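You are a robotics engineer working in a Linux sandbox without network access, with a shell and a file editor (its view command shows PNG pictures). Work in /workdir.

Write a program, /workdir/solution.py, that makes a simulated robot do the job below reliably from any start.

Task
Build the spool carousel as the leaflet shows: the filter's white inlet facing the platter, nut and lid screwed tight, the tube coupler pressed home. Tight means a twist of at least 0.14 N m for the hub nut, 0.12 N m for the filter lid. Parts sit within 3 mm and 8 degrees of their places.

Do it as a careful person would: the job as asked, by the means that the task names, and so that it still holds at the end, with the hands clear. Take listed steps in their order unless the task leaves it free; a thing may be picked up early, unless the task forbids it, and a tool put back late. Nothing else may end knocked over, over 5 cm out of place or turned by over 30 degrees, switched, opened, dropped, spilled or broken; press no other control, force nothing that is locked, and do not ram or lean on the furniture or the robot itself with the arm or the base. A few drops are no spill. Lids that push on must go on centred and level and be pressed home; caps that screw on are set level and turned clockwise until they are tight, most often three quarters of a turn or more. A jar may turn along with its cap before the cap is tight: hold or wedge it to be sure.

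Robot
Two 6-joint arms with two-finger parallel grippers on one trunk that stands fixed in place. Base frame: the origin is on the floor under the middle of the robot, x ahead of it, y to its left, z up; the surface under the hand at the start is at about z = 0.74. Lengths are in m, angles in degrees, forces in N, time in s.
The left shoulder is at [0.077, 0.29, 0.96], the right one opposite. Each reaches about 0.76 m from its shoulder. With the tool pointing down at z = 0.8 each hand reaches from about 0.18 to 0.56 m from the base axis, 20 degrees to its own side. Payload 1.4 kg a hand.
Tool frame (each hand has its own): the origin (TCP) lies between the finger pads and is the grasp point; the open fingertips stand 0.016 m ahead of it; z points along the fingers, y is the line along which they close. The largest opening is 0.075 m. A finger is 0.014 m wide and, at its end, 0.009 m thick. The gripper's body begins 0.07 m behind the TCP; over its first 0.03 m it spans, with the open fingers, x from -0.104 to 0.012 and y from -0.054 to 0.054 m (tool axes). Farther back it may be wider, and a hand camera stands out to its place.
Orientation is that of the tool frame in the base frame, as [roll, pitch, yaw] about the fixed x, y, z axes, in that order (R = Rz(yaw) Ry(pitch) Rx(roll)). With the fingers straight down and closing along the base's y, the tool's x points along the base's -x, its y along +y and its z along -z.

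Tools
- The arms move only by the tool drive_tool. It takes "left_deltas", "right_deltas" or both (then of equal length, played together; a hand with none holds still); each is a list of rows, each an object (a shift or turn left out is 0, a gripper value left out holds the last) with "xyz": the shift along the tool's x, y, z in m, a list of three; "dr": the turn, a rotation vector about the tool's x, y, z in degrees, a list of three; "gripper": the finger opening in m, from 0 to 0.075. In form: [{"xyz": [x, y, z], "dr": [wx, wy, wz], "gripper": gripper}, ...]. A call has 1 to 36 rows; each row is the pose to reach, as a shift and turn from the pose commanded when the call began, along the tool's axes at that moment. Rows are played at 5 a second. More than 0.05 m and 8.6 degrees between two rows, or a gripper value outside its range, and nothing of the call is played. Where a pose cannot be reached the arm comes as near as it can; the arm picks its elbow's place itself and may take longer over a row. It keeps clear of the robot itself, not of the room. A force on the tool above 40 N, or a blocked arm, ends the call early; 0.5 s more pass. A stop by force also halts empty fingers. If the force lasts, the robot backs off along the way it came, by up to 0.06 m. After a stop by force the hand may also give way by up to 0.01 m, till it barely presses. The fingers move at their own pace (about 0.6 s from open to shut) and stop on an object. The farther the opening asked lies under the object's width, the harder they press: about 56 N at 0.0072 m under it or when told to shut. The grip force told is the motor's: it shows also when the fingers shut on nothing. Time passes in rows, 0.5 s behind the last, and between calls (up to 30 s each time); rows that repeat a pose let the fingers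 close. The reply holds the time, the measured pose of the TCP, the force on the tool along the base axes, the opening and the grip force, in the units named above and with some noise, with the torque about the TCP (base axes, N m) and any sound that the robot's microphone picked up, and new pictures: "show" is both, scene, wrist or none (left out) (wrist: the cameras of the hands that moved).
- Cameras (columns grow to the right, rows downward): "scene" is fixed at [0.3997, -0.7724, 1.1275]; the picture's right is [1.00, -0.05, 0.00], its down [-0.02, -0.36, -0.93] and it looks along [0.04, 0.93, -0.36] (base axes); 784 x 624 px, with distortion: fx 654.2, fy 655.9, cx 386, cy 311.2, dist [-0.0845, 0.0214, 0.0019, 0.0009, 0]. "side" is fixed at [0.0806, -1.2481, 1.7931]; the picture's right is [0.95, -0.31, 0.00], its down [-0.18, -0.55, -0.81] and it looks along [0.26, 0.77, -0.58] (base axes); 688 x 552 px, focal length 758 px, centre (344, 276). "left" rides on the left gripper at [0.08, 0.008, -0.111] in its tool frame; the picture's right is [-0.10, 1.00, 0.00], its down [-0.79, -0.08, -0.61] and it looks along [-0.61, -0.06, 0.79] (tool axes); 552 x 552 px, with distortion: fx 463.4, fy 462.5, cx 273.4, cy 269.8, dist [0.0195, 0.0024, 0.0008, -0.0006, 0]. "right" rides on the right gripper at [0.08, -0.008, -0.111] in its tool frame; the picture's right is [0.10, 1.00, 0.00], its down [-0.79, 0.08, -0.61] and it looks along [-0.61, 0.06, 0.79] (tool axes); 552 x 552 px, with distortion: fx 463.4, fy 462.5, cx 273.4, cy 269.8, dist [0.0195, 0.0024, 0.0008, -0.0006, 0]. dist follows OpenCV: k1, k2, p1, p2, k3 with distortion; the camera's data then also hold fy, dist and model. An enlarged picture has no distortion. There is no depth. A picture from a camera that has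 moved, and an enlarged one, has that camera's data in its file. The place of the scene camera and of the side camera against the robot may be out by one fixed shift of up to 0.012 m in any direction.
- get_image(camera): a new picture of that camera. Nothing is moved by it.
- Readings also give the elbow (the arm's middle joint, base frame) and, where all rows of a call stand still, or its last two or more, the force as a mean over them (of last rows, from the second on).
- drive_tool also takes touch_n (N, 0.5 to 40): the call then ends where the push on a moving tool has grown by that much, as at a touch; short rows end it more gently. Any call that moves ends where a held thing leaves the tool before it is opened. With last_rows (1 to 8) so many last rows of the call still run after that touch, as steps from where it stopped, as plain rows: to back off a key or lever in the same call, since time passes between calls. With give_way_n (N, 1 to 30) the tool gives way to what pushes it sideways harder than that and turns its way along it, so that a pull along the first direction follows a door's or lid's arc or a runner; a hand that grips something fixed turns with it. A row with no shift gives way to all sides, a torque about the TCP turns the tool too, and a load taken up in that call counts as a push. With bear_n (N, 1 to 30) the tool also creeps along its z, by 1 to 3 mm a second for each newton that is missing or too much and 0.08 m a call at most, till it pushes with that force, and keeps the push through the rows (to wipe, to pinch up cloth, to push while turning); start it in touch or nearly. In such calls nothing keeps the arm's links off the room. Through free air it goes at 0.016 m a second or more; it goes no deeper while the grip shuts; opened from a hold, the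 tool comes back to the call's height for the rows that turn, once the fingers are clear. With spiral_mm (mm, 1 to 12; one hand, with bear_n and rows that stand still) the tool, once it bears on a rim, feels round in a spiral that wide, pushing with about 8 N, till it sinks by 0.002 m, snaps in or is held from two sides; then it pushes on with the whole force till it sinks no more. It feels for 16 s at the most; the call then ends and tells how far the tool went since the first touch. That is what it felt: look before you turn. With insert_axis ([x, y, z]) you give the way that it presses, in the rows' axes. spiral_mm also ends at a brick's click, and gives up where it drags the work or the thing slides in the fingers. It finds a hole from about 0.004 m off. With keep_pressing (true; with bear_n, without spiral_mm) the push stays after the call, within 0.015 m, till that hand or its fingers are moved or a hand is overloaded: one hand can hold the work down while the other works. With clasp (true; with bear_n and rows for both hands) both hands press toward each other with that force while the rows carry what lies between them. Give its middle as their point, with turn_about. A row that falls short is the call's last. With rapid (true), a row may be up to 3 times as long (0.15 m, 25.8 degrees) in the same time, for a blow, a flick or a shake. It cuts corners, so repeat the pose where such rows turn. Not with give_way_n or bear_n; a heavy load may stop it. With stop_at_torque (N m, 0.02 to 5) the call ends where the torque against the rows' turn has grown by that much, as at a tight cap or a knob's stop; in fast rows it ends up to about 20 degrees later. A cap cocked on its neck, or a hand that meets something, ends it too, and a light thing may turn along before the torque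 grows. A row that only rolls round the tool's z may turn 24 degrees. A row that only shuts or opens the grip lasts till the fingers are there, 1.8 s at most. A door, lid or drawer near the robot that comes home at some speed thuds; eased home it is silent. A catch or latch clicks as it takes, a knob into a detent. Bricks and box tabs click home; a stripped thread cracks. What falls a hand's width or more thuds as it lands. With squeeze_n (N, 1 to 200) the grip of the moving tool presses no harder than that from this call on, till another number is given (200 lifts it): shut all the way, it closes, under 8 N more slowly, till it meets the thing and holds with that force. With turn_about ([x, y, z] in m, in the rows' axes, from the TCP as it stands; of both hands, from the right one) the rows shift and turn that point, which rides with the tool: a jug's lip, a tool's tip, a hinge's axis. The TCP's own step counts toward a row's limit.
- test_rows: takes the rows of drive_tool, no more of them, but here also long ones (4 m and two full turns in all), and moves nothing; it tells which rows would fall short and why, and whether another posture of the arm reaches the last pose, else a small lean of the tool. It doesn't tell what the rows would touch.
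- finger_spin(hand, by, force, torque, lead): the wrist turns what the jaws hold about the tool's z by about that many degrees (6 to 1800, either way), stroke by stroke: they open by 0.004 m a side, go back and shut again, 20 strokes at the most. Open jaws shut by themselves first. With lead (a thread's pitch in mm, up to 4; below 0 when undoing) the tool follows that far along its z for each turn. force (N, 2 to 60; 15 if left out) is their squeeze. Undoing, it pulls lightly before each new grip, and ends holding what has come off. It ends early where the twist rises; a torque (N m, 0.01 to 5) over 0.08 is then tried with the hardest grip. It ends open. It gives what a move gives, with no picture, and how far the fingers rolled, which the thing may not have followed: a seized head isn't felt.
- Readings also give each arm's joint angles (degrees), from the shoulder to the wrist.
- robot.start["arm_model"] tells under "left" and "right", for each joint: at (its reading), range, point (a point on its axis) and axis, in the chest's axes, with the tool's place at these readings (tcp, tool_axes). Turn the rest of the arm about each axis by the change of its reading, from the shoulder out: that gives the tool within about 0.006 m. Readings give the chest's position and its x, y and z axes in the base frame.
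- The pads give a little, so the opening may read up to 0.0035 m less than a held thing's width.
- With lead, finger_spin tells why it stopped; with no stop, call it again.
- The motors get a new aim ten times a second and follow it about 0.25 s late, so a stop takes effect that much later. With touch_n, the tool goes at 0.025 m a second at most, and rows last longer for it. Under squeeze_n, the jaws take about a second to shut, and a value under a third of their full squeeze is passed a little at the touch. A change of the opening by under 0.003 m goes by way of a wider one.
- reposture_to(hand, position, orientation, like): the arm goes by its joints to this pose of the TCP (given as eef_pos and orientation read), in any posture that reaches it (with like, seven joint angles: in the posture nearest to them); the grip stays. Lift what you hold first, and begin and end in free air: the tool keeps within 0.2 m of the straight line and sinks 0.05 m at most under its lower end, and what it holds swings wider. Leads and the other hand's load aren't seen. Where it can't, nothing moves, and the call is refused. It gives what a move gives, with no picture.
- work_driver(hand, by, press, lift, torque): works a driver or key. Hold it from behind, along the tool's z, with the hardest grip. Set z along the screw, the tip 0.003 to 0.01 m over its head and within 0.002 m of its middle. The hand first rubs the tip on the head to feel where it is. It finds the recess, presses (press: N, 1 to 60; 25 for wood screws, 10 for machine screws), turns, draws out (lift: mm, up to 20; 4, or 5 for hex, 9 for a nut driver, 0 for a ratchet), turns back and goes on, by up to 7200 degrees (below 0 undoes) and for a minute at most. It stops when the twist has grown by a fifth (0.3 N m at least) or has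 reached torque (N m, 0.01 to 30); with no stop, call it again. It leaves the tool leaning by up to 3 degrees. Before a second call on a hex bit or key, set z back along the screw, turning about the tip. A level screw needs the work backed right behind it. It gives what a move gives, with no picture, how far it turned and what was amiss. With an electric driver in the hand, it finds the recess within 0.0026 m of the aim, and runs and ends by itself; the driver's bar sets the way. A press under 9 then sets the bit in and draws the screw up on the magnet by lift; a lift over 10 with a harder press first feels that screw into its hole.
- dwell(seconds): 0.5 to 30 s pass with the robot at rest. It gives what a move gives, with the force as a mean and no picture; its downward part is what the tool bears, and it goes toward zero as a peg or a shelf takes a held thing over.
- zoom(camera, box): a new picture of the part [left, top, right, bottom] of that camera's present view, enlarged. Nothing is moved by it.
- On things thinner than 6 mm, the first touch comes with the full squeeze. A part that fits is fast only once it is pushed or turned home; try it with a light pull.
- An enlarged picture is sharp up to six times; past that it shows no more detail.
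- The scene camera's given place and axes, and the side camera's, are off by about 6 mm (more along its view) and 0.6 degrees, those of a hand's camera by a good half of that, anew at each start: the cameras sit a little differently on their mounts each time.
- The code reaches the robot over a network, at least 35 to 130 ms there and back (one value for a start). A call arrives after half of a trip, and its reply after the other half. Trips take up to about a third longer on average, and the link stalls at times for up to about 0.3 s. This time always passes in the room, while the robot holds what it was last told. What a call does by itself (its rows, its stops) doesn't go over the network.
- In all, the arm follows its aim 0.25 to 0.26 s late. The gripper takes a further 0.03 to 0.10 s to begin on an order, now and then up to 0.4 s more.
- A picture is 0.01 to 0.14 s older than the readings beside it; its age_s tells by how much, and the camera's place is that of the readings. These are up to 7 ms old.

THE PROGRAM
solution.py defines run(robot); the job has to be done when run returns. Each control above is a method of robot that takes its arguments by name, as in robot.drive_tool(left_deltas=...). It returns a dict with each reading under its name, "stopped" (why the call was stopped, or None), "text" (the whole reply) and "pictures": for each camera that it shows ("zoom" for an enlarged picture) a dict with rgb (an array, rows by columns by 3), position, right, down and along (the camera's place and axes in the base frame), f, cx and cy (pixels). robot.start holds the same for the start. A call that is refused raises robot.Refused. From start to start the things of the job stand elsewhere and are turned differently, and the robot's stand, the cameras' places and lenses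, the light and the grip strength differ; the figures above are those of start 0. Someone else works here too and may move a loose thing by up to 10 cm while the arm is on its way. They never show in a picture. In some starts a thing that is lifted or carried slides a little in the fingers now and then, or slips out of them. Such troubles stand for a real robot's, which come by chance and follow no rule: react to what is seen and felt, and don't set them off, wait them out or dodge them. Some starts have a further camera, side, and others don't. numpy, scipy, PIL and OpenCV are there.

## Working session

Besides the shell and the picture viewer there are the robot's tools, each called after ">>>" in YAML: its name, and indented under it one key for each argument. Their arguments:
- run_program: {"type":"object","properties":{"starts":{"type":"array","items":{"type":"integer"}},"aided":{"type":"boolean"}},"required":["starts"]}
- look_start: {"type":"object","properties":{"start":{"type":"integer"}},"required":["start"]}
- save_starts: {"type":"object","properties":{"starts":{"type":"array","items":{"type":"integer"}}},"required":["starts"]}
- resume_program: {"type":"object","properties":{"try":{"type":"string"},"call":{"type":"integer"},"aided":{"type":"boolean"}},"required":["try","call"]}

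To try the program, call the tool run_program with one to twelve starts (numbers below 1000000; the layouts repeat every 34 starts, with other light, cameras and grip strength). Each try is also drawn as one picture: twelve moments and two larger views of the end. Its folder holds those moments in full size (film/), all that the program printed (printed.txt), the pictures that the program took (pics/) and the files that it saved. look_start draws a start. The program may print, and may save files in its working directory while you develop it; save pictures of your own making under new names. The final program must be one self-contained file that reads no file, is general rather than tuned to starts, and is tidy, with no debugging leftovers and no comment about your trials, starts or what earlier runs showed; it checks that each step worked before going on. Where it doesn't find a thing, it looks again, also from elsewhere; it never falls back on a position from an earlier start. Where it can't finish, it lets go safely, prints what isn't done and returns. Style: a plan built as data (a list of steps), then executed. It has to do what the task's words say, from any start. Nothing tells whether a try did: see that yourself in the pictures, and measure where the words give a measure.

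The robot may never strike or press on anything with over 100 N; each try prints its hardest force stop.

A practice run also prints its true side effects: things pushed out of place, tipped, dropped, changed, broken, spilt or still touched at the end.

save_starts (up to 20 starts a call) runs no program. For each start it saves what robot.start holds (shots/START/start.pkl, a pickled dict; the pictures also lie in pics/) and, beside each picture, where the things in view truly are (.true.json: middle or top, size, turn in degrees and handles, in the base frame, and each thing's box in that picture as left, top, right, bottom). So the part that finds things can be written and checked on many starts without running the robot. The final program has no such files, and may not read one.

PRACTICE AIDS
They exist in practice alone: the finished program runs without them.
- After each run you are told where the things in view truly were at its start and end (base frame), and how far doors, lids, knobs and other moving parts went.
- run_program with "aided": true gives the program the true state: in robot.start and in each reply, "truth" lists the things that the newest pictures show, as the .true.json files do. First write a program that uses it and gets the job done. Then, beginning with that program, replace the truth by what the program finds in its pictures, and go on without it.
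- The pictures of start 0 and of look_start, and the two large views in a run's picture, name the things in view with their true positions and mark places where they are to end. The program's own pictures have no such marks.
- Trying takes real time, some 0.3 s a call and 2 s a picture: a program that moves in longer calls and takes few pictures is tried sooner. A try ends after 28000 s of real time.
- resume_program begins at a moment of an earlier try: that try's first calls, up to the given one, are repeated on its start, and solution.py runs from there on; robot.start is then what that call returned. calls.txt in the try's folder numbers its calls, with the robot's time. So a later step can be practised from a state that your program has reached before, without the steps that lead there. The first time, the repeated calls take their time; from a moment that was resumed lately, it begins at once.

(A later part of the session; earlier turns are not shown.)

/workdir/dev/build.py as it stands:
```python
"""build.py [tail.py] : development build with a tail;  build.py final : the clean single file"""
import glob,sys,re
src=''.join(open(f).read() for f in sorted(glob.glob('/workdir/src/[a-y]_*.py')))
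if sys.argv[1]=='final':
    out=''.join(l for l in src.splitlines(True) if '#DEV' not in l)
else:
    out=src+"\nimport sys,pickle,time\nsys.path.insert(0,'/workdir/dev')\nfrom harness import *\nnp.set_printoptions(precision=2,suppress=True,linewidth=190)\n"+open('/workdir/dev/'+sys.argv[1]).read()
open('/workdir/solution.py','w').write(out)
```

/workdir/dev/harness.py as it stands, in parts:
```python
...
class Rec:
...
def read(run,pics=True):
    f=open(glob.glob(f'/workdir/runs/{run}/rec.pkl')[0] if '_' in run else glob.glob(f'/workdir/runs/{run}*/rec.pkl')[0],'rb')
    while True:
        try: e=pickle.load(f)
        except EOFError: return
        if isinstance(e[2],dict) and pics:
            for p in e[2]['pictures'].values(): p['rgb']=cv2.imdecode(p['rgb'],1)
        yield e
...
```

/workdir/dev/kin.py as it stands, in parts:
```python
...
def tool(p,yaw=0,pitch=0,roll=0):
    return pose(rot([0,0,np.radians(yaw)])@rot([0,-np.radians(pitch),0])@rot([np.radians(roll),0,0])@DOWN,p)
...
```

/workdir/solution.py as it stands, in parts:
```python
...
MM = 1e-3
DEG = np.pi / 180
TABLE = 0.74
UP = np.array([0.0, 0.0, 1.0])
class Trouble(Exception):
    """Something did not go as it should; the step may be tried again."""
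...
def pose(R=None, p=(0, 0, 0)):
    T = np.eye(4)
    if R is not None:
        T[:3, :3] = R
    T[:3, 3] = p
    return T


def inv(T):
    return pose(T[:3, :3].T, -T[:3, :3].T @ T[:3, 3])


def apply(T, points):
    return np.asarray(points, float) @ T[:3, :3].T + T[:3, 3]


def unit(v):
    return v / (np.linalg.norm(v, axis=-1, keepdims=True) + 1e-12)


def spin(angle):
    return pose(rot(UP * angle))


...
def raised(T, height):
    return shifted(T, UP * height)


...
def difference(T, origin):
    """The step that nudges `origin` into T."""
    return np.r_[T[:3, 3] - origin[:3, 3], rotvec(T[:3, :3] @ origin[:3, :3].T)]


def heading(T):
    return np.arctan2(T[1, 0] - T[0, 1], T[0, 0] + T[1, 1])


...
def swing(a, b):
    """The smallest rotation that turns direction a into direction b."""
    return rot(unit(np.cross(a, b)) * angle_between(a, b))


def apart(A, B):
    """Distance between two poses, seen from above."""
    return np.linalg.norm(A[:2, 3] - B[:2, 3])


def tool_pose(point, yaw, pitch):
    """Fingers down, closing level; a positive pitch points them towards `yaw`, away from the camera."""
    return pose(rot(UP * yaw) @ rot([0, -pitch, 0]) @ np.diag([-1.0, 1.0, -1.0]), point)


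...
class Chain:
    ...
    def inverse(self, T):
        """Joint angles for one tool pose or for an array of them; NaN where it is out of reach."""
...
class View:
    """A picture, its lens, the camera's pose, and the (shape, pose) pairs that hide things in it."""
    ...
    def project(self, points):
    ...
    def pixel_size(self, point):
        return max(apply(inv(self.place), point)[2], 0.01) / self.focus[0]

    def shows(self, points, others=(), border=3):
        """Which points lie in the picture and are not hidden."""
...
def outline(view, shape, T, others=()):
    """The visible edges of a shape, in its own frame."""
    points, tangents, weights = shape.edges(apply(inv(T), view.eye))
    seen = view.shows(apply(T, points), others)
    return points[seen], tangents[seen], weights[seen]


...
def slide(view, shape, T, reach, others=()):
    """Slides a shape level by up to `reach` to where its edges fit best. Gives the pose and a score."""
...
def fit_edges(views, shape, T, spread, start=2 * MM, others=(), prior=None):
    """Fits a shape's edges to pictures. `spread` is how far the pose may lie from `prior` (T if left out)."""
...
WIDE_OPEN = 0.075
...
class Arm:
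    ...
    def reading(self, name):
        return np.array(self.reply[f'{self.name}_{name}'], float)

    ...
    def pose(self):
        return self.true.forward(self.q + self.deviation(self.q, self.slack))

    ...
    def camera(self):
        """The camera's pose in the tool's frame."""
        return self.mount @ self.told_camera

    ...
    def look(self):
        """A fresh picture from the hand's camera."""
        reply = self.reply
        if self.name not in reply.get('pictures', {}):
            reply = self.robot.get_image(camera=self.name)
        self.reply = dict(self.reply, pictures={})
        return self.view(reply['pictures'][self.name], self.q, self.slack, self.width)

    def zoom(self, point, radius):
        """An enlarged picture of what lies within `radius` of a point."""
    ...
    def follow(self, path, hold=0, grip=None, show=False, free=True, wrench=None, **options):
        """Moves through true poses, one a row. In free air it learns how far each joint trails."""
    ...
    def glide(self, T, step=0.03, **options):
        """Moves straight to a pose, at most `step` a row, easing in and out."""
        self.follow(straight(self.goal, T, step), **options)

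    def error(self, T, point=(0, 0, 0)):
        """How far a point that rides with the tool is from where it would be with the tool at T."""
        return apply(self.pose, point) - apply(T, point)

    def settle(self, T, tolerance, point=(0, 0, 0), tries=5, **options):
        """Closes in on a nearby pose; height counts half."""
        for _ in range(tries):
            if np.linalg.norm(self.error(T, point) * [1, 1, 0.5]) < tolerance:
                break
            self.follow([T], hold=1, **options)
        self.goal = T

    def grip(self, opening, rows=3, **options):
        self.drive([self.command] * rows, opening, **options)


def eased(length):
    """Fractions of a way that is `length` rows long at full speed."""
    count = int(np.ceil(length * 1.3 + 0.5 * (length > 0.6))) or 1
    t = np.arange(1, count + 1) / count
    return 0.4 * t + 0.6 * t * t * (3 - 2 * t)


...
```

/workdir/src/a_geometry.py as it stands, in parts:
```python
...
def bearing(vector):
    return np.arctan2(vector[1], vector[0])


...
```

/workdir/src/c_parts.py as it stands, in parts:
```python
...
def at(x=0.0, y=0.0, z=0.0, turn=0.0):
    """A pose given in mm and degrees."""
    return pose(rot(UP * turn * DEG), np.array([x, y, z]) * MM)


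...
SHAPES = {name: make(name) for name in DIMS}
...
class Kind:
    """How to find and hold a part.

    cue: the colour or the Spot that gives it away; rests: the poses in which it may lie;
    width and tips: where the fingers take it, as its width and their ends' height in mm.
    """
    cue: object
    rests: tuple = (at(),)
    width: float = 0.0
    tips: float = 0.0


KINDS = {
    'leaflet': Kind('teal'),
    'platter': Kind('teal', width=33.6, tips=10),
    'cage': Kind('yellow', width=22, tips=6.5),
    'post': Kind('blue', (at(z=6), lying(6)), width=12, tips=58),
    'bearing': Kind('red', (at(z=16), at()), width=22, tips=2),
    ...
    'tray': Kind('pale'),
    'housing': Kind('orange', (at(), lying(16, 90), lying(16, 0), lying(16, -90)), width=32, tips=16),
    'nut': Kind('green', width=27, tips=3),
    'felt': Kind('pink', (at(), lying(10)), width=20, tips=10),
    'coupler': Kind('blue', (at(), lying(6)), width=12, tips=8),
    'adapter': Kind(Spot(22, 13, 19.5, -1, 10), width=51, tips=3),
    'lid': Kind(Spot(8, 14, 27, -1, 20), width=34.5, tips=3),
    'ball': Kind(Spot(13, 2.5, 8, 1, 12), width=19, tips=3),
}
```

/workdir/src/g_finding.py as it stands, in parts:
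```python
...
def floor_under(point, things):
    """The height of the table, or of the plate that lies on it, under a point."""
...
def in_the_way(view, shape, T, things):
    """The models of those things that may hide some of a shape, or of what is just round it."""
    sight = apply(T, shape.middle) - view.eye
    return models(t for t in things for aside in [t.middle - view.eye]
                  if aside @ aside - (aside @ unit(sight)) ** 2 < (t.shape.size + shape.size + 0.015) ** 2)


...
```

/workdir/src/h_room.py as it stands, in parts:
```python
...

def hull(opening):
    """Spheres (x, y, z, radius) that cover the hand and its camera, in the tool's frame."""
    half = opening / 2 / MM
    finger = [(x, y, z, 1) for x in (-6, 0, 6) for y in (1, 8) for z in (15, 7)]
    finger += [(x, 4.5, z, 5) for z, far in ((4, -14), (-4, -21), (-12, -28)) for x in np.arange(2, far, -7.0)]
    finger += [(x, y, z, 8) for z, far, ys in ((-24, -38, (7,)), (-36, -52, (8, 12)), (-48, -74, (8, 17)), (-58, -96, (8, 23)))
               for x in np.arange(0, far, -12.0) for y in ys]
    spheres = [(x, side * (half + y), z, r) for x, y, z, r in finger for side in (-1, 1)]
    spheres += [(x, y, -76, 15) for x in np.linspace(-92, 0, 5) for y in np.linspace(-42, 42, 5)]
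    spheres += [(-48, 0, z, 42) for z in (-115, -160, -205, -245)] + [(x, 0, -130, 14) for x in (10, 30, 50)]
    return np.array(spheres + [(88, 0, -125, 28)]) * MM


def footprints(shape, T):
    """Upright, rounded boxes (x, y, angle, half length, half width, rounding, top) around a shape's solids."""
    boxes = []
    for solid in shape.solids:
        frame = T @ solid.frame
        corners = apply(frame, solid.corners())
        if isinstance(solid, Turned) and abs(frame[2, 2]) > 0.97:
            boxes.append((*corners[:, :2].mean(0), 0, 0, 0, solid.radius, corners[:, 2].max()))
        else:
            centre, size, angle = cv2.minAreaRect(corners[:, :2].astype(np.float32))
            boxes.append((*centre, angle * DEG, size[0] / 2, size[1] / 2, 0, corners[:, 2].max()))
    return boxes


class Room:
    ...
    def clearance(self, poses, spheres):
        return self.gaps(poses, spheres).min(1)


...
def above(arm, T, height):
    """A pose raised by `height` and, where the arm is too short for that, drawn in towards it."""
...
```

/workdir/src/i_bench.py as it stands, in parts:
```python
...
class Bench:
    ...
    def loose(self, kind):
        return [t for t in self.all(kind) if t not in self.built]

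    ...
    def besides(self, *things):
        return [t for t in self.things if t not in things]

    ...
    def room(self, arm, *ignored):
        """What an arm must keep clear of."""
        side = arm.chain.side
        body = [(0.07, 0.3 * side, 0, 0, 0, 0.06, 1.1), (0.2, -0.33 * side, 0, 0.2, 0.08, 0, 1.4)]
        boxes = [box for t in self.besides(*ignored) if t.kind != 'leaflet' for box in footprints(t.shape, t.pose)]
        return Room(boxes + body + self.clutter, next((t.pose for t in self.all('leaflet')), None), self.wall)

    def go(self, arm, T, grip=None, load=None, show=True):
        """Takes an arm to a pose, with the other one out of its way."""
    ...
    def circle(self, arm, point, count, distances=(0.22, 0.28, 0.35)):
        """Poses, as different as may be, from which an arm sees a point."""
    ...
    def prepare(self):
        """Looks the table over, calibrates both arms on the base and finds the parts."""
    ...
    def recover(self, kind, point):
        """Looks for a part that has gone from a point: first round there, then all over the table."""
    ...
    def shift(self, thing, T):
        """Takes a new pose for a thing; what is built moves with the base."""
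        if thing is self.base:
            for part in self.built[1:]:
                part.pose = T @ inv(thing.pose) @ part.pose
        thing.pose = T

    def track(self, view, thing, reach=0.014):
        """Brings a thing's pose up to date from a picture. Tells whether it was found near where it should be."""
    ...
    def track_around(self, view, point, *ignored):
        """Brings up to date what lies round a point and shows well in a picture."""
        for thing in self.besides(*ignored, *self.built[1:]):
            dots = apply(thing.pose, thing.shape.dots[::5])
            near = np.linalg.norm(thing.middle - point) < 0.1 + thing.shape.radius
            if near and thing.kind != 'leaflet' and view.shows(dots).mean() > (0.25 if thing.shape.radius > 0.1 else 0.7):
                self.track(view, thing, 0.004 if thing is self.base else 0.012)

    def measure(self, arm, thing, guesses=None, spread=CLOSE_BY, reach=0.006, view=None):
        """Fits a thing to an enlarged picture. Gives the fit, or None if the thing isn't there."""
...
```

```bash
cd /workdir; python3 - <<'E'
import re
p='src/c_parts.py';s=open(p).read()
s=s.replace('''    width and tips: where the fingers take it, as its width and their ends' height in mm.
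    """
    cue: object
    rests: tuple = (at(),)
    width: float = 0.0
    tips: float = 0.0
''','''    width and tips: where the fingers take it, as its width and their ends' height in mm;
    sides: the yaws, in degrees, from which the hand may take it.
    """
    cue: object
    rests: tuple = (at(),)
    width: float = 0.0
    tips: float = 0.0
    sides: tuple = tuple(range(0, 360, 10))
''')
s=s.replace("width=12, tips=58)","width=12, tips=58, sides=(0, 90, 180, 270))")
s=s.replace("width=32, tips=16)","width=32, tips=16,\n                    sides=tuple(yaw % 360 for side in (0, 180) for yaw in range(side - 40, side + 41, 10)))")
s=s.replace("width=12, tips=8)","width=12, tips=8, sides=tuple(range(30, 360, 60)))")
s=s.replace("width=19, tips=3)","width=19, tips=4)")
open(p,'w').write(s)
p='src/h_room.py';s=open(p).read()
s=s.replace('''    return boxes

''','''    return boxes

''')
s=s.replace('''def hull(opening):
    """Spheres (x, y, z, radius) that cover the hand and its camera, in the tool's frame."""''','''def hull(opening):
    """Spheres (x, y, z, radius) that cover the hand and its camera, in the tool's frame."""''')
open(p,'w').write(s)
p='src/i_bench.py';s=open(p).read()
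s=s.replace('''        boxes = [box for t in self.besides(*ignored) if t.kind != 'leaflet' for box in footprints(t.shape, t.pose)]
''','''        boxes = [box for t in self.besides(*ignored) if t.kind != 'leaflet'
                 for box in footprints(t.shape, t.pose) if box[-1] > TABLE + 5.5 * MM]
''')
s=s.replace('''        for thing in self.besides(*ignored, *self.built[1:]):
            dots = apply(thing.pose, thing.shape.dots[::5])
            near = np.linalg.norm(thing.middle - point) < 0.1 + thing.shape.radius
            if near and thing.kind != 'leaflet' and view.shows(dots).mean() > (0.25 if thing.shape.radius > 0.1 else 0.7):
                self.track(view, thing, 0.004 if thing is self.base else 0.012)
''','''        for thing in self.besides(*ignored, *self.built):
            dots = apply(thing.pose, thing.shape.dots[::5])
            near = np.linalg.norm(thing.middle - point) < 0.1 + thing.shape.radius
            if near and thing.kind != 'leaflet' and view.shows(dots).mean() > (0.25 if thing.kind == 'tray' else 0.7):
                self.track(view, thing)
''')
open(p,'w').write(s)
E
cat > src/j_grasps.py <<'E'


# ---------------------------------------------------------------------------------------------
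# Choosing how to hold a part
# ---------------------------------------------------------------------------------------------

YAWS = np.arange(0, 360, 10)
PAD = np.array([0, 0, 11 * MM])
ELBOW_ROOM = 11 * MM
HOVER = 22 * MM


@dataclass(frozen=True)
class Seat:
    """Where a part is to go. It may be turned there by any multiple of `turns` degrees.

    It begins to engage `entry` above its pose, and the fingers let go of it `drop` above it.
    """
    pose: np.ndarray
    turns: int = 10
    entry: float = 0.0
    drop: float = 0.0
    stroke: int = 0


def upright(thing):
    return thing.pose[2, 2] > 0.9


def grasps(part, things):
    """Tool poses in a part's frame, by pitch and yaw. The part's axis runs through PAD."""
    tips = KINDS[part.kind].tips * MM
    if upright(part):
        pitches, tips = np.r_[-20:46:5], max(tips, floor_under(part.middle, things) - part.pose[2, 3] - 0.5 * MM)
    else:
        pitches = np.r_[-80:-40:5, 45:81:5]
    row = [tool_pose(UP * (tips + 5 * MM * np.cos(p) + 6 * MM * abs(np.sin(p))), 0, p) @ pose(p=-PAD) for p in pitches * DEG]
    return np.array([spin(yaw * DEG) for yaw in YAWS]) @ np.array(row)[:, None]


def shortfall(value, enough):
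    return np.maximum(1 - value / enough, 0) ** 2


def effort(arm, poses, room, opening, lift, fussiness):
    """How awkward each of some tool poses is; infinite where the hand cannot get down to it from `lift` above.

    `fussiness` is how much it matters that the camera looks down steeply, which makes it judge distances well.
    """
    T = poses.reshape(-1, 4, 4)
    reach = np.minimum(arm.room(T), arm.room(pose(p=UP * lift) @ T))
    costs, within = np.full(len(T), np.inf), reach > 3 * DEG
    if within.any():
        T, eye, spheres = T[within], arm.camera[:3, 3], hull(opening)
        gaps = room.gaps(T, spheres)
        fingers, body = (gaps[:, chosen].min(1) for chosen in (spheres[:, 3] < 6 * MM, spheres[:, 3] > 6 * MM))
        sight = room.clearance(T, np.c_[np.linspace(0.25 * eye, eye, 12), np.full(12, 7 * MM)])
        slant = np.arccos(T[:, 2, :3] @ unit(eye - PAD))
        q = arm.true.inverse(T)
        costs[within] = (3 * shortfall(reach[within], 20 * DEG) + 5 * shortfall(fingers, 7 * MM) + 3 * shortfall(body, 22 * MM)
                         + 3 * (sight < 0) + fussiness * (np.maximum(slant - 30 * DEG, 0) / (20 * DEG)) ** 2
                         + 0.2 * q[:, 5] ** 2 + 4 * np.minimum(q[:, 1], 0) ** 2 + 0.5 * np.arccos(-T[:, 2, 2].clip(-1, 1)) ** 2
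                         + np.where((fingers > 0.5 * MM) & (body > 4 * MM), 0, np.inf))
    return costs.reshape(poses.shape[:-2])


def taking_effort(arm, part, table, room):
    """The effort of taking a part with each grasp of a table."""
    kind, poses = KINDS[part.kind], part.pose @ table
    allowed = np.isin(YAWS, kind.sides) & (abs(poses[..., 2, 1]) < 0.18) & (poses[..., 2, 2] < -0.6)
    costs = np.full(allowed.shape, np.inf)
    costs[allowed] = effort(arm, poses[allowed], room, kind.width * MM + ELBOW_ROOM, 0.025, 0.3)
    return costs + 30 * poses[..., 2, 1] ** 2


def putting_effort(arm, kind, table, seat, room):
    """The effort of putting a part in its seat with the tool at each pose of a table, and of turning it there."""
    costs = effort(arm, raised(seat.pose, seat.drop) @ table, room, KINDS[kind].width * MM + 8 * MM,
                   seat.entry - seat.drop + HOVER, 1.0 if seat.entry else 0.1)
    return np.mean([np.roll(costs, k, -1) for k in range(seat.stroke // 10 + 1)], 0)


def best_turned(costs, turns):
    """For each grasp the least cost, if the part may be turned by multiples of `turns` degrees."""
    return np.min([np.roll(costs, turn // 10, -1) for turn in range(0, 360, turns)], 0)
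E
cat > src/k_skills.py <<'E'


# ---------------------------------------------------------------------------------------------
# Taking and putting
# ---------------------------------------------------------------------------------------------

@dataclass(eq=False)
class Load:
    """A part in a hand; `held` is its pose in the tool's frame."""
    arm: Arm
    part: Thing
    held: np.ndarray
    width: float

    @property
    def spheres(self):
        dots = apply(self.held, self.part.shape.dots[::4])
        return np.c_[dots, np.full(len(dots), 2 * MM)]

    def update(self):
        self.part.pose = self.arm.pose @ self.held


class Fitter(Bench):
    """Takes parts and puts them in their places."""

    def __init__(self, robot, plan):
        super().__init__(robot, plan)
        self.load, self.failures = None, []

    def choose(self, part, seat, arms, near=None):
        """The (cost, arm, grasp) that best takes a part to a seat; `near` is a tool pose to keep to."""
        table, options = grasps(part, self.things), []
        poses = part.pose @ table
        for arm in arms:
            room = self.room(arm, part)
            costs = taking_effort(arm, part, table, room)
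            rows = np.isfinite(costs).any(1)
            costs[rows] += best_turned(putting_effort(arm, part.kind, table[rows], seat, room), seat.turns)
            for kind, failed_arm, T in self.failures:
                if kind == part.kind and failed_arm is arm and np.linalg.norm(T[:3, 3] - part.middle) < 0.06:
                    costs += 3 * np.exp(-(np.linalg.norm(poses[..., :3, :3] - T[:3, :3], axis=(2, 3)) / 0.5) ** 2)
            if near is not None:
                costs += 3 * np.minimum(np.linalg.norm(poses[..., :3, :3] - near[:3, :3], axis=(2, 3)), 0.4)
            best = np.unravel_index(costs.argmin(), costs.shape)
            options.append((costs[best], arm, table[best]))
        return min(options, key=lambda option: option[0])

    def over(self, arm, part, grasp, gap):
        """The tool's pose for a grasp, raised till the fingertips are `gap` above the part."""
        T = part.pose @ grasp
        top = apply(part.pose, part.shape.corners)[:, 2].max()
        tips = apply(T, [[0.006, 0, 0.016], [-0.006, 0, 0.016]])[:, 2].min()
        return above(arm, T, top + gap - tips)

    def locate(self, arm, part, reach):
        """Measures a loose part closely; if it isn't there, it is looked for."""
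        fit = self.measure(arm, part, reach=reach)
        if fit is None:
            self.things.remove(part)
            self.mistakes.append((part.kind, part.middle))
            self.recover(part.kind, part.middle)
            raise Trouble(f'the {part.kind} was not where it had been seen')
        part.pose = fit.pose

    def take(self, part, seat, arm, grasp):
        """Picks a part up so that it can go to a seat."""
        kind = KINDS[part.kind]
        opening = min(kind.width * MM + ELBOW_ROOM, WIDE_OPEN)
        T, room = self.over(arm, part, grasp, 0.02), self.room(arm)
        T = next((H for h in np.arange(0, 0.1, 0.01) if room.clearance(H := above(arm, T, h), hull(WIDE_OPEN)) > 0.012), T)
        self.go(arm, T, WIDE_OPEN)
        self.track_around(arm.look(), part.middle)
        for reach in (0.01, 0.003):
            self.locate(arm, part, reach)
            cost, _, grasp = self.choose(part, seat, [arm], arm.goal)
            log('  grasp', f'{cost:.2f}', tool_text(part.pose @ grasp))  #DEV
            if cost == np.inf:
                raise Trouble(f'there is no room to take the {part.kind}')
            T = self.over(arm, part, grasp, 0.005)
            if arm.width > opening + 0.003:
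                arm.grip(opening, squeeze_n=25)
            if np.linalg.norm(difference(T, arm.goal)[3:]) > 12 * DEG:
                self.go(arm, T, show=False)
            else:
                arm.glide(T, 0.015, hold=1)
            arm.settle(T, 0.7 * MM, PAD)
        T = part.pose @ grasp
        self.failures.append((part.kind, arm, T))
        arm.glide(T, 0.008, hold=1)
        arm.settle(T, 0.5 * MM, PAD)
        log('  down', arm.error(T, PAD) / MM)  #DEV
        held = inv(arm.pose) @ part.pose
        arm.grip(0, rows=1, squeeze_n=25)
        log('  shut', f'{arm.width / MM:.1f}', arm.reading('gripper_force'), arm.error(T, PAD) / MM)  #DEV
        if not -4 < arm.width / MM - kind.width < 1.5:
            arm.grip(opening)
            arm.glide(self.over(arm, part, grasp, 0.02), 0.015)
            raise Trouble(f'the fingers did not get hold of the {part.kind}')
        held = pose(swing(held[:3, 2], held[:3, 2] * [1, 0, 1]) @ held[:3, :3], held[:3, 3] * [1, 0, 1])
        self.load = Load(arm, part, held, arm.width)
        arm.follow([above(arm, T, 0.035 * t) for t in eased(3)], hold=1)
        self.feel()

    def feel(self):
        """Checks that the load is still in the fingers."""
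        load = self.load
        load.update()
        if load.arm.width < load.width - 0.004:
            raise Trouble(f'the {load.part.kind} slipped out of the fingers')

    def sight_base(self, arm):
        """Brings the base's pose up to date from the hand's camera."""
        view, base = arm.look(), self.base
        others = in_the_way(view, base.shape, base.pose, self.besides(base))
        level = pose(p=[*base.pose[:2, 3], TABLE]) @ spin(heading(base.pose))
        spread = [3 * MM, 3 * MM, 1 * MM, 0.2 * DEG, 0.2 * DEG, 2 * DEG]
        fit = fit_edges([view], base.shape, level, spread, 2 * MM, others)
        if fit.share < 0.6:
            fits = [fit_edges([view], base.shape, slide(view, base.shape, level, 0.015, others)[0], spread, 4 * MM, others), fit]
            fit = max(fits, key=lambda fit: fit.share)
        show(view, f'base {fit.share:.2f}', [(base.shape, fit.pose, others)])  #DEV
        log('  base', f'{fit.share:.2f} {fit.seen:.0f}', step_text(fit.pose, base.pose), f'z {(fit.pose[2, 3] - TABLE) / MM:.1f}')  #DEV
        if fit.share < 0.45:
            raise Trouble('the base is not where it was')
        self.shift(base, fit.pose)

    def sight_load(self, view):
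        """Measures how the load sits in the fingers."""
        load = self.load
        load.update()
        part, across = load.part, unit(view.tool[:3, 1] * [1, 1, 0])
        axes = np.kron(np.eye(2), np.c_[np.cross(across, UP), across, UP])
        spread = axes @ np.diag(np.square([1 * MM, 0.4 * MM, 1 * MM, 0.6 * DEG, 1.5 * DEG, 3 * DEG])) @ axes.T
        others = in_the_way(view, part.shape, part.pose, self.besides(part))
        fit = fit_edges([view], part.shape, part.pose, spread, 2 * MM, others)
        show(view, f'held {part.kind} {fit.share:.2f}', [(part.shape, fit.pose, others)])  #DEV
        log('  held', f'{fit.share:.2f} {fit.seen:.0f}', step_text(fit.pose, part.pose, axes))  #DEV
        if fit.share > 0.3:
            load.held, part.pose = inv(view.tool) @ fit.pose, fit.pose

    def approach(self, seat):
        """Carries the load over a seat. Gives the turn about the seat's axis with which it is to go in."""
        load = self.load
        arm, turns = load.arm, np.array([spin(yaw * DEG) for yaw in YAWS])
        costs = putting_effort(arm, load.part.kind, turns @ inv(load.held), seat, self.room(arm, load.part))
        costs[YAWS % seat.turns > 0] = np.inf
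        if costs.min() == np.inf:
            raise Trouble(f'there is no room to put the {load.part.kind} in')
        turn = turns[costs.argmin()]
        T = raised(seat.pose @ turn @ inv(load.held), seat.entry + HOVER)
        log('  put', f'{costs.min():.2f}', tool_text(T))  #DEV
        self.go(arm, T, load=load)
        self.feel()
        return turn

    def seat(self, step):
        """The seat of a step's part, as things stand now."""
        onto = next(t for t in self.built if t.kind == step.onto)
        return Seat(onto.pose @ step.seat, step.turns, step.entry * MM, step.drop * MM, 90 * bool(step.twist))

    def line_up(self, step, turn, height):
        """Measures the load and its seat afresh. Gives the tool's pose that puts it `height` over the seat."""
        load = self.load
        arm, part = load.arm, load.part
        load.update()
        self.sight_base(arm)
        entry = raised(self.seat(step).pose, step.entry * MM)[:3, 3]
        view = arm.zoom((part.middle + entry) / 2, part.shape.size + np.linalg.norm(part.middle - entry) / 2 + 0.006)
        self.sight_load(view)
        onto = next(t for t in self.built if t.kind == step.onto)
        if onto is not self.base:
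            spread = [1 * MM, 1 * MM, 0.3 * MM, 0.3 * DEG, 0.3 * DEG, 5 * DEG]
            fit = self.measure(arm, onto, spread=spread, reach=0.002, view=None if onto.shape.size > 0.05 else view)
            if fit:
                onto.pose = fit.pose
        seat = self.seat(step).pose @ turn
        if step.turns == 10:
            seat = seat @ spin(heading(inv(seat) @ part.pose))
        return raised(seat @ inv(load.held), height)

    def put(self, step):
        """Puts the load in its seat."""
        load, seat = self.load, self.seat(step)
        arm, tip = load.arm, load.held[:3, 3]
        turn = self.approach(seat)
        for _ in range(2):
            T = self.line_up(step, turn, seat.entry + 4 * MM)
            log('  line up', arm.error(T, tip) / MM)  #DEV
            arm.glide(T, 0.01, hold=1)
            arm.settle(T, 0.35 * MM, tip, show=False)
            log('  settled', arm.error(T, tip) / MM)  #DEV
        side_look(arm, load.part.middle)  #DEV
        T = raised(T, -seat.entry - 4 * MM)
        arm.glide(raised(T, max(seat.entry - 7 * MM, seat.drop)), 0.004, hold=2, free=False)
        log('  entered', arm.error(T, tip) / MM, arm.reading('wrist_force'))  #DEV
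        arm.glide(raised(T, seat.drop), 0.008, hold=2, free=False)
        log('  down', arm.error(T, tip) / MM, arm.reading('wrist_force'))  #DEV
        if step.press:
            self.press(arm, raised(T, seat.drop), step.press, tip)
        self.feel()
        return T

    def press(self, arm, T, force, point):
        """Pushes down on what the tool holds at T, through a point that rides with the tool."""
        lever_arm = T[:3, :3] @ point
        for share in (0.5, 1, 1, 0):
            push = -UP * force * share
            arm.follow([T], hold=1, free=False, wrench=np.r_[push, np.cross(lever_arm, push)])
            log('  press', share, arm.error(T, point) / MM, arm.reading('wrist_force'), arm.reply['text'][-100:] if 'sound' in arm.reply['text'] else '')  #DEV

    def release(self):
        """Lets go of the load and lifts the hand clear of it."""
        load, self.load = self.load, None
        arm, part = load.arm, load.part
        load.update()
        arm.follow([arm.pose], free=False)
        arm.grip(min(KINDS[part.kind].width * MM + 8 * MM, WIDE_OPEN))
        top = max(apply(t.pose, t.shape.corners)[:, 2].max() for t in self.things if apart(t.pose, part.pose) < 0.01)
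        rise = top + 0.012 - apply(arm.pose, [0, 0, 0.016])[2]
        T = arm.pose
        arm.follow([above(arm, T, rise * t) for t in eased(rise / 0.012)], hold=2, show=True)

    def perform(self, step):
        seat = self.seat(step)
        options = [(self.choose(part, seat, self.arms), part) for part in self.loose(step.kind)]
        (cost, arm, grasp), part = min(options, key=lambda option: option[0][0])
        log(step.kind, arm.name, f'{cost:.2f}', tool_text(part.pose @ grasp))  #DEV
        if cost == np.inf:
            raise Trouble('no way')
        self.take(part, seat, arm, grasp)
        self.put(step)
        if step.twist:
            self.screw(step)
        self.release()
        part.pose = self.seat(step).pose @ spin(heading(inv(self.seat(step).pose) @ part.pose))
        self.built.append(part)
        self.sight_base(arm)
        fit = self.measure(arm, part, spread=[0.5 * MM, 0.5 * MM, 5 * MM, 2 * DEG, 2 * DEG, 10 * DEG], reach=0.004)
        if fit and part.kind == 'cage':
            part.pose = fit.pose
E
cat > src/l_plan.py <<'E'


# ---------------------------------------------------------------------------------------------
# The plan
# ---------------------------------------------------------------------------------------------

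@dataclass(frozen=True)
class Step:
    """One part of the leaflet: it goes to `seat` in the frame of the part `onto`.

    entry and drop: how far above the seat, in mm, it begins to engage and the fingers let go of it;
    turns: it may be turned by multiples of so many degrees; press (N) and twist (N m): what makes it fast.
    """
    kind: str
    onto: str
    seat: np.ndarray
    entry: float
    drop: float = 0.0
    turns: int = 10
    press: float = 0.0
    twist: float = 0.0


PLAN = [
    Step('cage', 'base', at(z=4), entry=63),
    *[Step('ball', 'cage', at(turn=pocket) @ at(42), entry=5, drop=3) for pocket in range(0, 360, 60)],
    Step('platter', 'base', at(z=23), entry=44),
    Step('adapter', 'platter', at(z=4.2), entry=22),
    Step('bearing', 'base', at(z=42), entry=25, drop=7),
    Step('washer', 'base', at(z=49), entry=18, drop=4.5),
    Step('nut', 'base', at(z=51), entry=16, twist=0.14),
    Step('post', 'base', at(120, 0, 4), entry=20, turns=90, press=15),
    Step('housing', 'base', at(120, 0, 74), entry=10, turns=360, press=15),
    Step('felt', 'housing', at(z=15), entry=23, drop=15),
    Step('lid', 'housing', at(z=32), entry=6, twist=0.12),
    Step('coupler', 'lid', at(z=6.5), entry=6.5, press=15),
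]
E
cat > dev/tail.py <<'E'
import os,glob,io,traceback
_LOG=open('log.txt','w');_N=[0];_R=[None]
def log(*a):
    r=_R[0];print(f'[{r.n if r else 0}]',*a,file=_LOG,flush=True)
def step_text(T,T0,axes=None):
    d=difference(T,T0);d=d if axes is None else axes.T@d
    return '(%.1f %.1f %.1f | %.1f %.1f %.1f)'%(*d[:3]/MM,*d[3:]/DEG)
def tool_text(T): return 'at %.0f %.0f %.0f yaw %.0f pitch %.0f'%(*T[:3,3]/MM,bearing(T[:3,1])/DEG-90,-np.arctan2(T[2,0],-T[2,2])/DEG)
def show(view,text,items):
    os.makedirs('dbg',exist_ok=True);im=view.rgb[:,:,::-1].copy()
    for shape,T,others in items:
        P,D,w=outline(view,shape,T,others)
        for p,x in zip(view.project(apply(T,P)) if len(P) else [],w): cv2.circle(im,tuple(int(round(v*8)) for v in p),8,(0,0,255) if x>.9 else (255,128,0),-1,cv2.LINE_AA,3)
    cv2.putText(im,f'{_R[0].n} {text}',(5,22),0,.7,(255,0,255),2);_N[0]+=1
    cv2.imwrite(f'dbg/{_R[0].n:04d}_{_N[0]:03d}_{text.split()[0]}.jpg',im)
    pickle.dump(dict(text=text,n=_R[0].n,place=view.place,tool=view.tool,opening=view.source[3],poses=[(next((k for k,s in SHAPES.items() if s is sh),None),T,[(next((k for k,s in SHAPES.items() if s is o),None),To) for o,To in ot]) for sh,T,ot in items]),_FITS);_FITS.flush()
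_FITS=open('fits.pkl','wb')
SIDE=False
def side_look(arm,point,r=.035):
    if not SIDE: return
    v=View(_R[0].scene);u,w=v.project(point).astype(int).tolist();h=max(int(r/v.pixel_size(point)),40)
    im=arm.robot.zoom(camera='scene',box=[u-h,w-h,u+h,w+h])['pictures']['zoom']['rgb']
    os.makedirs('dbg',exist_ok=True);cv2.imwrite(f'dbg/{_R[0].n:04d}_side.jpg',np.asarray(im)[:,:,::-1])
class _P(pickle.Pickler):
    def persistent_id(s,o):
        if o is _R[0]: return 'robot'
        if isinstance(o,type) and globals().get(o.__name__) is o and o.__module__==__name__: return o.__name__
class _U(pickle.Unpickler):
    def persistent_load(s,k): return _R[0] if k=='robot' else globals()[k]
def _key(r): return '%.2f_%.4f_%.4f'%(r['t'],r['left_eef_pos'][0],r['right_eef_pos'][0])
def checkpoint(bench,i):
    r=_R[0];reply=r.dwell(seconds=.5);os.makedirs('/workdir/state',exist_ok=True)
    for a in bench.arms: a.take(reply)
    _P(open(f'/workdir/state/{_key(reply)}.pkl','wb')).dump((bench,i,r.scene,r.n));log('CHECKPOINT step',i,'t',reply['t'],'real %.0f'%(time.time()-_T0))
def begin(robot):
    global _T0;_T0=time.time()
    r=_R[0]=Rec(robot);f=f'/workdir/state/{_key(robot.start)}.pkl'
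    if robot.start['t']>0:
        bench,i,r.scene,r.n=_U(open(f,'rb')).load();return bench,i
    r.scene=robot.start['pictures']['scene'];bench=Fitter(r,PLAN);bench.prepare();return bench,0
E
cat > dev/t1.py <<'E'
SIDE=True
def run(robot):
    bench,first=begin(robot)
    try:
        for i,step in list(enumerate(PLAN))[first:11]:
            checkpoint(bench,i);bench.perform(step)
        checkpoint(bench,11)
    except Exception: log(traceback.format_exc());print(traceback.format_exc()[-600:])
E
sed -i "s#+open('/workdir/dev/'+sys.argv\[1\]).read()#+open('/workdir/dev/tail.py').read()+open('/workdir/dev/'+sys.argv[1]).read()#" dev/build.py
python3 dev/build.py t1.py; python3 -m pyflakes solution.py 2>/dev/null | head; python3 -c "import ast;ast.parse(open('solution.py').read())"
```

```text
(no output)
```

>>> run_program:
  starts: [0,3]

```text
start 0: the program ran to its end; ended at 169 s after 58 calls; force stops 0; side effects: st cage is still touched; picture: runs/014_start0/film.png
truly, at the start (base frame, m): carousel base middle [0.362, 0.027, 0.773], turned -102.0 degrees; ball cage middle [0.361, 0.257, 0.749], turned 53.0 degrees; steel ball middle [0.437, -0.074, 0.749], turned 51.0 degrees; steel ball middle [0.62, 0.096, 0.749], turned 14.0 degrees; steel ball middle [0.427, -0.2, 0.749], turned 163.0 degrees; steel ball middle [0.508, -0.128, 0.749], turned 3.0 degrees; steel ball middle [0.46, -0.238, 0.749], turned 173.0 degrees; steel ball middle [0.452, -0.148, 0.749], turned 20.0 degrees; spool platter middle [0.613, 0.307, 0.753], turned 22.0 degrees; ball bearing middle [0.566, 0.155, 0.759], turned -90.0 degrees; hub adapter middle [0.357, -0.157, 0.751], turned -115.0 degrees; brass washer middle [0.566, 0.1, 0.757], turned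 -90.0 degrees; filter post middle [0.566, 0.04, 0.786], turned -90.0 degrees; filter housing middle [0.262, -0.157, 0.759], turned -51.0 degrees; felt wiper middle [0.607, -0.2, 0.749], turned -146.0 degrees; hub nut middle [0.344, -0.291, 0.746], turned -155.0 degrees
truly, at the end (base frame, m): carousel base middle [0.345, 0.086, 0.773], turned -103.0 degrees; ball cage middle [0.371, 0.061, 0.836], turned 9.0 degrees; steel ball middle [0.437, -0.074, 0.749], turned 51.0 degrees; steel ball middle [0.62, 0.096, 0.749], turned 14.0 degrees; steel ball middle [0.427, -0.2, 0.749], turned 163.0 degrees; steel ball middle [0.508, -0.128, 0.749], turned 3.0 degrees; steel ball middle [0.46, -0.238, 0.749], turned 173.0 degrees; steel ball middle [0.452, -0.148, 0.749], turned 20.0 degrees; spool platter middle [0.613, 0.307, 0.753], turned 22.0 degrees; ball bearing middle [0.566, 0.155, 0.759], turned -90.0 degrees; hub adapter middle [0.357, -0.157, 0.751], turned -115.0 degrees; brass washer middle [0.566, 0.1, 0.757], turned -90.0 degrees; filter post middle [0.566, 0.04, 0.786], turned -90.0 degrees; filter housing middle [0.262, -0.157, 0.759], turned -51.0 degrees; felt wiper middle [0.607, -0.2, 0.749], turned -146.0 degrees; hub nut middle [0.344, -0.291, 0.746], turned -155.0 degrees
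Traceback (most recent call last):
  File "solution.py", line 1971, in run
    checkpoint(bench,i);bench.perform(step)
                        ~~~~~~~~~~~~~^^^^^^
  File "solution.py", line 1874, in perform
    self.put(step)
    ~~~~~~~~^^^^^^
  File "solution.py", line 1830, in put
    T = self.line_up(step, turn, seat.entry + 4 * MM)
  File "solution.py", line 1809, in line_up
    self.sight_base(arm)
    ~~~~~~~~~~~~~~~^^^^^
  File "solution.py", line 1767, in sight_base
    raise Trouble('the base is not where it was')
<run_path>.Trouble: the base is not where it was

start 3: the program ran to its end; ended at 815 s after 529 calls; force stops 0; side effects: none; picture: runs/014_start3/film.png
truly, at the start (base frame, m): carousel base middle [0.368, 0.1, 0.773], turned -87.0 degrees; ball cage middle [0.292, 0.416, 0.749], turned -137.0 degrees; steel ball middle [0.528, 0.087, 0.755], turned -41.0 degrees; steel ball middle [0.55, -0.024, 0.749], turned 157.0 degrees; steel ball middle [0.444, -0.17, 0.749], turned 165.0 degrees; steel ball middle [0.419, -0.04, 0.749], turned -122.0 degrees; steel ball middle [0.259, -0.107, 0.749], turned -74.0 degrees; steel ball middle [0.482, 0.075, 0.755], turned -147.0 degrees; spool platter middle [0.47, 0.466, 0.753], turned -9.0 degrees; ball bearing middle [0.55, 0.264, 0.759], turned -90.0 degrees; hub adapter middle [0.425, -0.108, 0.751], turned 90.0 degrees; brass washer middle [0.55, 0.209, 0.757], turned -90.0 degrees; filter post middle [0.55, 0.149, 0.786], turned -90.0 degrees; filter housing middle [0.319, -0.157, 0.759], turned 33.0 degrees; felt wiper middle [0.355, -0.094, 0.749], turned -8.0 degrees; hub nut middle [0.577, -0.109, 0.746], turned 1.0 degrees
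truly, at the end (base frame, m): carousel base middle [0.368, 0.1, 0.773], turned -87.0 degrees; ball cage middle [0.366, 0.133, 0.755], turned 172.0 degrees; steel ball middle [0.34, 0.1, 0.755], turned -27.0 degrees; steel ball middle [0.382, 0.094, 0.755], turned -21.0 degrees; steel ball middle [0.326, 0.139, 0.755], turned -42.0 degrees; steel ball middle [0.393, 0.166, 0.755], turned -153.0 degrees; steel ball middle [0.408, 0.127, 0.755], turned -7.0 degrees; steel ball middle [0.35, 0.172, 0.755], turned 32.0 degrees; spool platter middle [0.367, 0.133, 0.778], turned -43.0 degrees; ball bearing middle [0.373, 0.131, 0.799], turned -105.0 degrees; hub adapter middle [0.367, 0.133, 0.78], turned -135.0 degrees; brass washer middle [0.362, 0.137, 0.794], turned -133.0 degrees; filter post middle [0.549, 0.15, 0.786], turned -89.0 degrees; filter housing middle [0.319, -0.157, 0.759], turned 33.0 degrees; felt wiper middle [0.355, -0.094, 0.749], turned -8.0 degrees; hub nut middle [0.577, -0.109, 0.746], turned 1.0 degrees
```

```bash
cd /workdir; cat runs/014_start0/log.txt | cut -c1-170 | head -40; echo; cut -c1-150 runs/014_start3/log.txt | sed -n '1,4p;22,75p'
```

```text
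[29] right calibration [0.7 0.8 0.9 1.  0.8 0.9 0.7 1.3] [np.float64(0.86), np.float64(0.78), np.float64(0.84), np.float64(0.89), np.float64(0.82), np.float64(0.82), np.f
[38] left calibration [0.6 0.6 0.7 0.9 1.  0.5 1.  0.9] [np.float64(0.89), np.float64(0.89), np.float64(0.88), np.float64(0.94), np.float64(0.85), np.float64(0.92), np.fl
[38] found leaflet 0.6 [ 715.11 -179.92  740.4 ] 
[38] found platter 0.71 [612.34 307.44 739.89] 
[38] found cage 0.76 [361.27 259.09 740.  ] 
[38] found post 0.39 [575.39  49.4  745.88] lying
[38] found bearing 0.7 [563.66 155.77 755.48] 
[38] found washer 0.64 [563.83 100.9  755.15] 
[38] found tray 0.48 [544.58  42.14 740.09] 
[38] found housing 0.58 [ 261.57 -155.92  739.31] 
[38] found nut 0.63 [ 339.58 -289.15  739.51] 
[38] found felt 0.67 [ 602.88 -198.96  738.86] 
[38] found coupler 0.51 [627.87 -48.8  740.14] 
[38] found adapter 0.66 [ 353.35 -154.64  739.53] 
[38] found lid 0.71 [ 279.32 -225.18  739.04] 
[38] found ball 0.98 [433.15 -76.   740.  ] 
[38] found ball 0.98 [ 504.01 -129.71  740.  ] 
[38] found ball 0.97 [ 422.38 -199.86  740.  ] 
[38] found ball 0.96 [617.51  92.47 740.  ] 
[38] found ball 0.95 [ 448.58 -149.29  740.  ] 
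[38] found ball 0.93 [ 456.97 -238.68  740.  ] 
[39] CHECKPOINT step 0 t 139.9 real 172
[39] cage left 0.88 at 362 259 763 yaw -7 pitch -5
[41]   measure cage 0.63 0.99 916 (-0.1 0.0 0.2 | -0.0 -0.0 -0.0)
[41]   grasp 0.90 at 360 259 764 yaw -7 pitch -5
[44]   measure cage 0.64 0.99 813 (-0.2 -0.3 0.2 | -0.1 0.2 -0.1)
[44]   grasp 0.89 at 359 259 764 yaw -8 pitch -5
[55]   down [0.13 0.02 0.17]
[56]   shut 22.7 21.7 [0.15 0.07 0.37]
[57]   put 0.87 at 368 61 852 yaw -53 pitch -5
[58]   base 0.07 336 (0.1 -0.7 0.1 | 0.0 -0.0 -0.2) z 0.1
[58] Traceback (most recent call last):
  File "solution.py", line 1971, in run
    checkpoint(bench,i);bench.perform(step)
                        ~~~~~~~~~~~~~^^^^^^
  File "solution.py", line 1874, in perform
    self.put(step)
    ~~~~~~~~^^^^^^
  File "solution.py", line 1830, in put
    T = self.line_up(step, turn, seat.entry + 4 * MM)

[29] right calibration [0.7 1.6 1.2 0.3 1.  0.9 1.5 1.6] [np.float64(0.7), np.float64(0.6), np.float64(0.7), np.float64(0.66), np.float64(0.7), np.flo
[38] left calibration [0.6 0.8 0.7 0.7 1.1 0.7 0.8 0.7] [np.float64(0.89), np.float64(0.82), np.float64(0.89), np.float64(0.81), np.float64(0.83), np.
[38] found leaflet 0.41 [660.98  61.15 739.52] 
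[38] found platter 0.67 [457.75 465.16 740.44] 
[39] CHECKPOINT step 0 t 145.3 real 185
[39] cage left 0.79 at 283 416 764 yaw 24 pitch -10
[41]   measure cage 0.64 0.99 944 (0.0 0.1 0.2 | 0.0 0.0 0.0)
[41]   grasp 0.83 at 282 417 765 yaw 24 pitch -10
[46]   measure cage 0.59 0.99 813 (0.2 0.4 0.1 | 0.1 0.3 0.1)
[46]   grasp 0.82 at 282 418 765 yaw 24 pitch -10
[51]   down [0.44 0.17 0.1 ]
[52]   shut 22.5 21.3 [ 0.86  0.08 -0.23]
[53]   put 0.76 at 358 132 852 yaw -27 pitch -10
[54]   base 0.81 390 (-0.7 0.3 -0.3 | -0.0 0.0 0.0) z -0.3
[55]   held 0.60 742 (0.0 -0.5 -0.3 | 0.1 0.3 -0.3)
[55]   line up [ 1.69 -2.59 19.57]
[61]   settled [-0.47  0.65  0.26]
[62]   base 0.83 341 (0.4 -0.1 0.4 | -0.0 0.0 0.1) z 0.1
[63]   held 0.63 736 (0.5 0.2 0.4 | 0.2 -0.1 0.0)
[63]   line up [-0.3   0.73  0.25]
[69]   settled [-1.69  1.12  0.31]
[71]   entered [-1.21  1.03 56.84] [-0.2  0.3  0.2]
[72]   down [-0.21  0.3   2.68] [0.8 0.2 1.6]
[75]   base 0.79 359 (0.5 0.1 0.1 | 0.0 0.0 0.0) z 0.2
[76]   measure cage 0.55 0.99 851 (-0.3 0.1 2.4 | 0.2 0.5 -0.3)
[77] CHECKPOINT step 1 t 197.5 real 251
[77] ball left 2.22 at 248 -110 760 yaw -90 pitch 5
[79]   measure ball 0.86 1.00 40 (0.3 3.2 -3.1 | 0.0 0.0 -0.6)
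[79]   grasp 2.28 at 249 -107 757 yaw -91 pitch 5
[87]   measure ball 0.88 1.00 40 (-0.9 -1.3 -2.2 | 0.0 -0.0 -0.0)
[87]   grasp 1.86 at 248 -108 756 yaw -91 pitch 5
[94]   down [ 0.24 -0.32  0.35]
[95]   shut 17.3 20.7 [ 0.21  0.04 -0.95]
[96]   put 1.33 at 397 128 795 yaw -17 pitch 4
[97]   base 0.75 141 (-0.7 0.4 -0.5 | 0.3 0.2 -0.2) z -0.3
[98]   held 0.56 26 (-0.4 0.0 0.1 | -0.0 -0.2 -0.0)
[99]   measure cage 0.50 0.99 589 (-0.4 0.1 -0.1 | 0.1 0.0 0.2)
[99]   line up [-1.97 -0.37 16.3 ]
[105]   settled [-0.18 -0.1   0.66]
[106]   base 0.57 133 (0.1 0.7 1.1 | -0.2 -0.1 0.3) z 0.9
[107]   held 0.78 27 (-0.8 0.1 1.5 | -0.0 -0.3 -0.0)
[108]   measure cage 0.46 0.99 577 (0.5 -0.5 0.0 | 0.0 0.0 -0.2)
[108]   line up [-1.57 -0.08  0.96]
[114]   settled [-0.1   0.32  0.01]
[116]   entered [-2.08  0.92  1.88] [0.4 0.9 0.8]
[117]   down [ 0.01 -0.21  3.  ] [ 1.9 -1.8 -1.8]
[120]   base 0.62 137 (0.3 -1.2 -0.2 | -0.0 0.1 -0.1) z 0.7
[121]   measure ball 0.72 1.00 40 (-1.4 0.2 0.8 | -0.7 -0.3 0.1)
[122] CHECKPOINT step 2 t 255.7 real 316
[122] ball left 2.54 at 409 -46 760 yaw 30 pitch -5
[124]   measure ball 0.89 1.00 40 (2.3 3.6 -3.0 | 0.0 0.0 0.1)
[124]   grasp 2.50 at 409 -41 757 yaw 30 pitch -5
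[130]   measure ball 1.00 1.00 40 (-0.8 0.1 -0.1 | 0.0 -0.0 -0.0)
[130]   grasp 2.48 at 409 -41 757 yaw 30 pitch -5
[141]   down [ 0.28 -0.2   0.57]
[142]   shut 17.6 21.1 [-1.6   1.49 -2.11]
[143]   put 1.76 at 382 166 795 yaw 3 pitch -6
[144]   base 0.67 154 (-2.3 -1.3 -0.6 | 0.0 -0.1 -0.7) z 0.1
```

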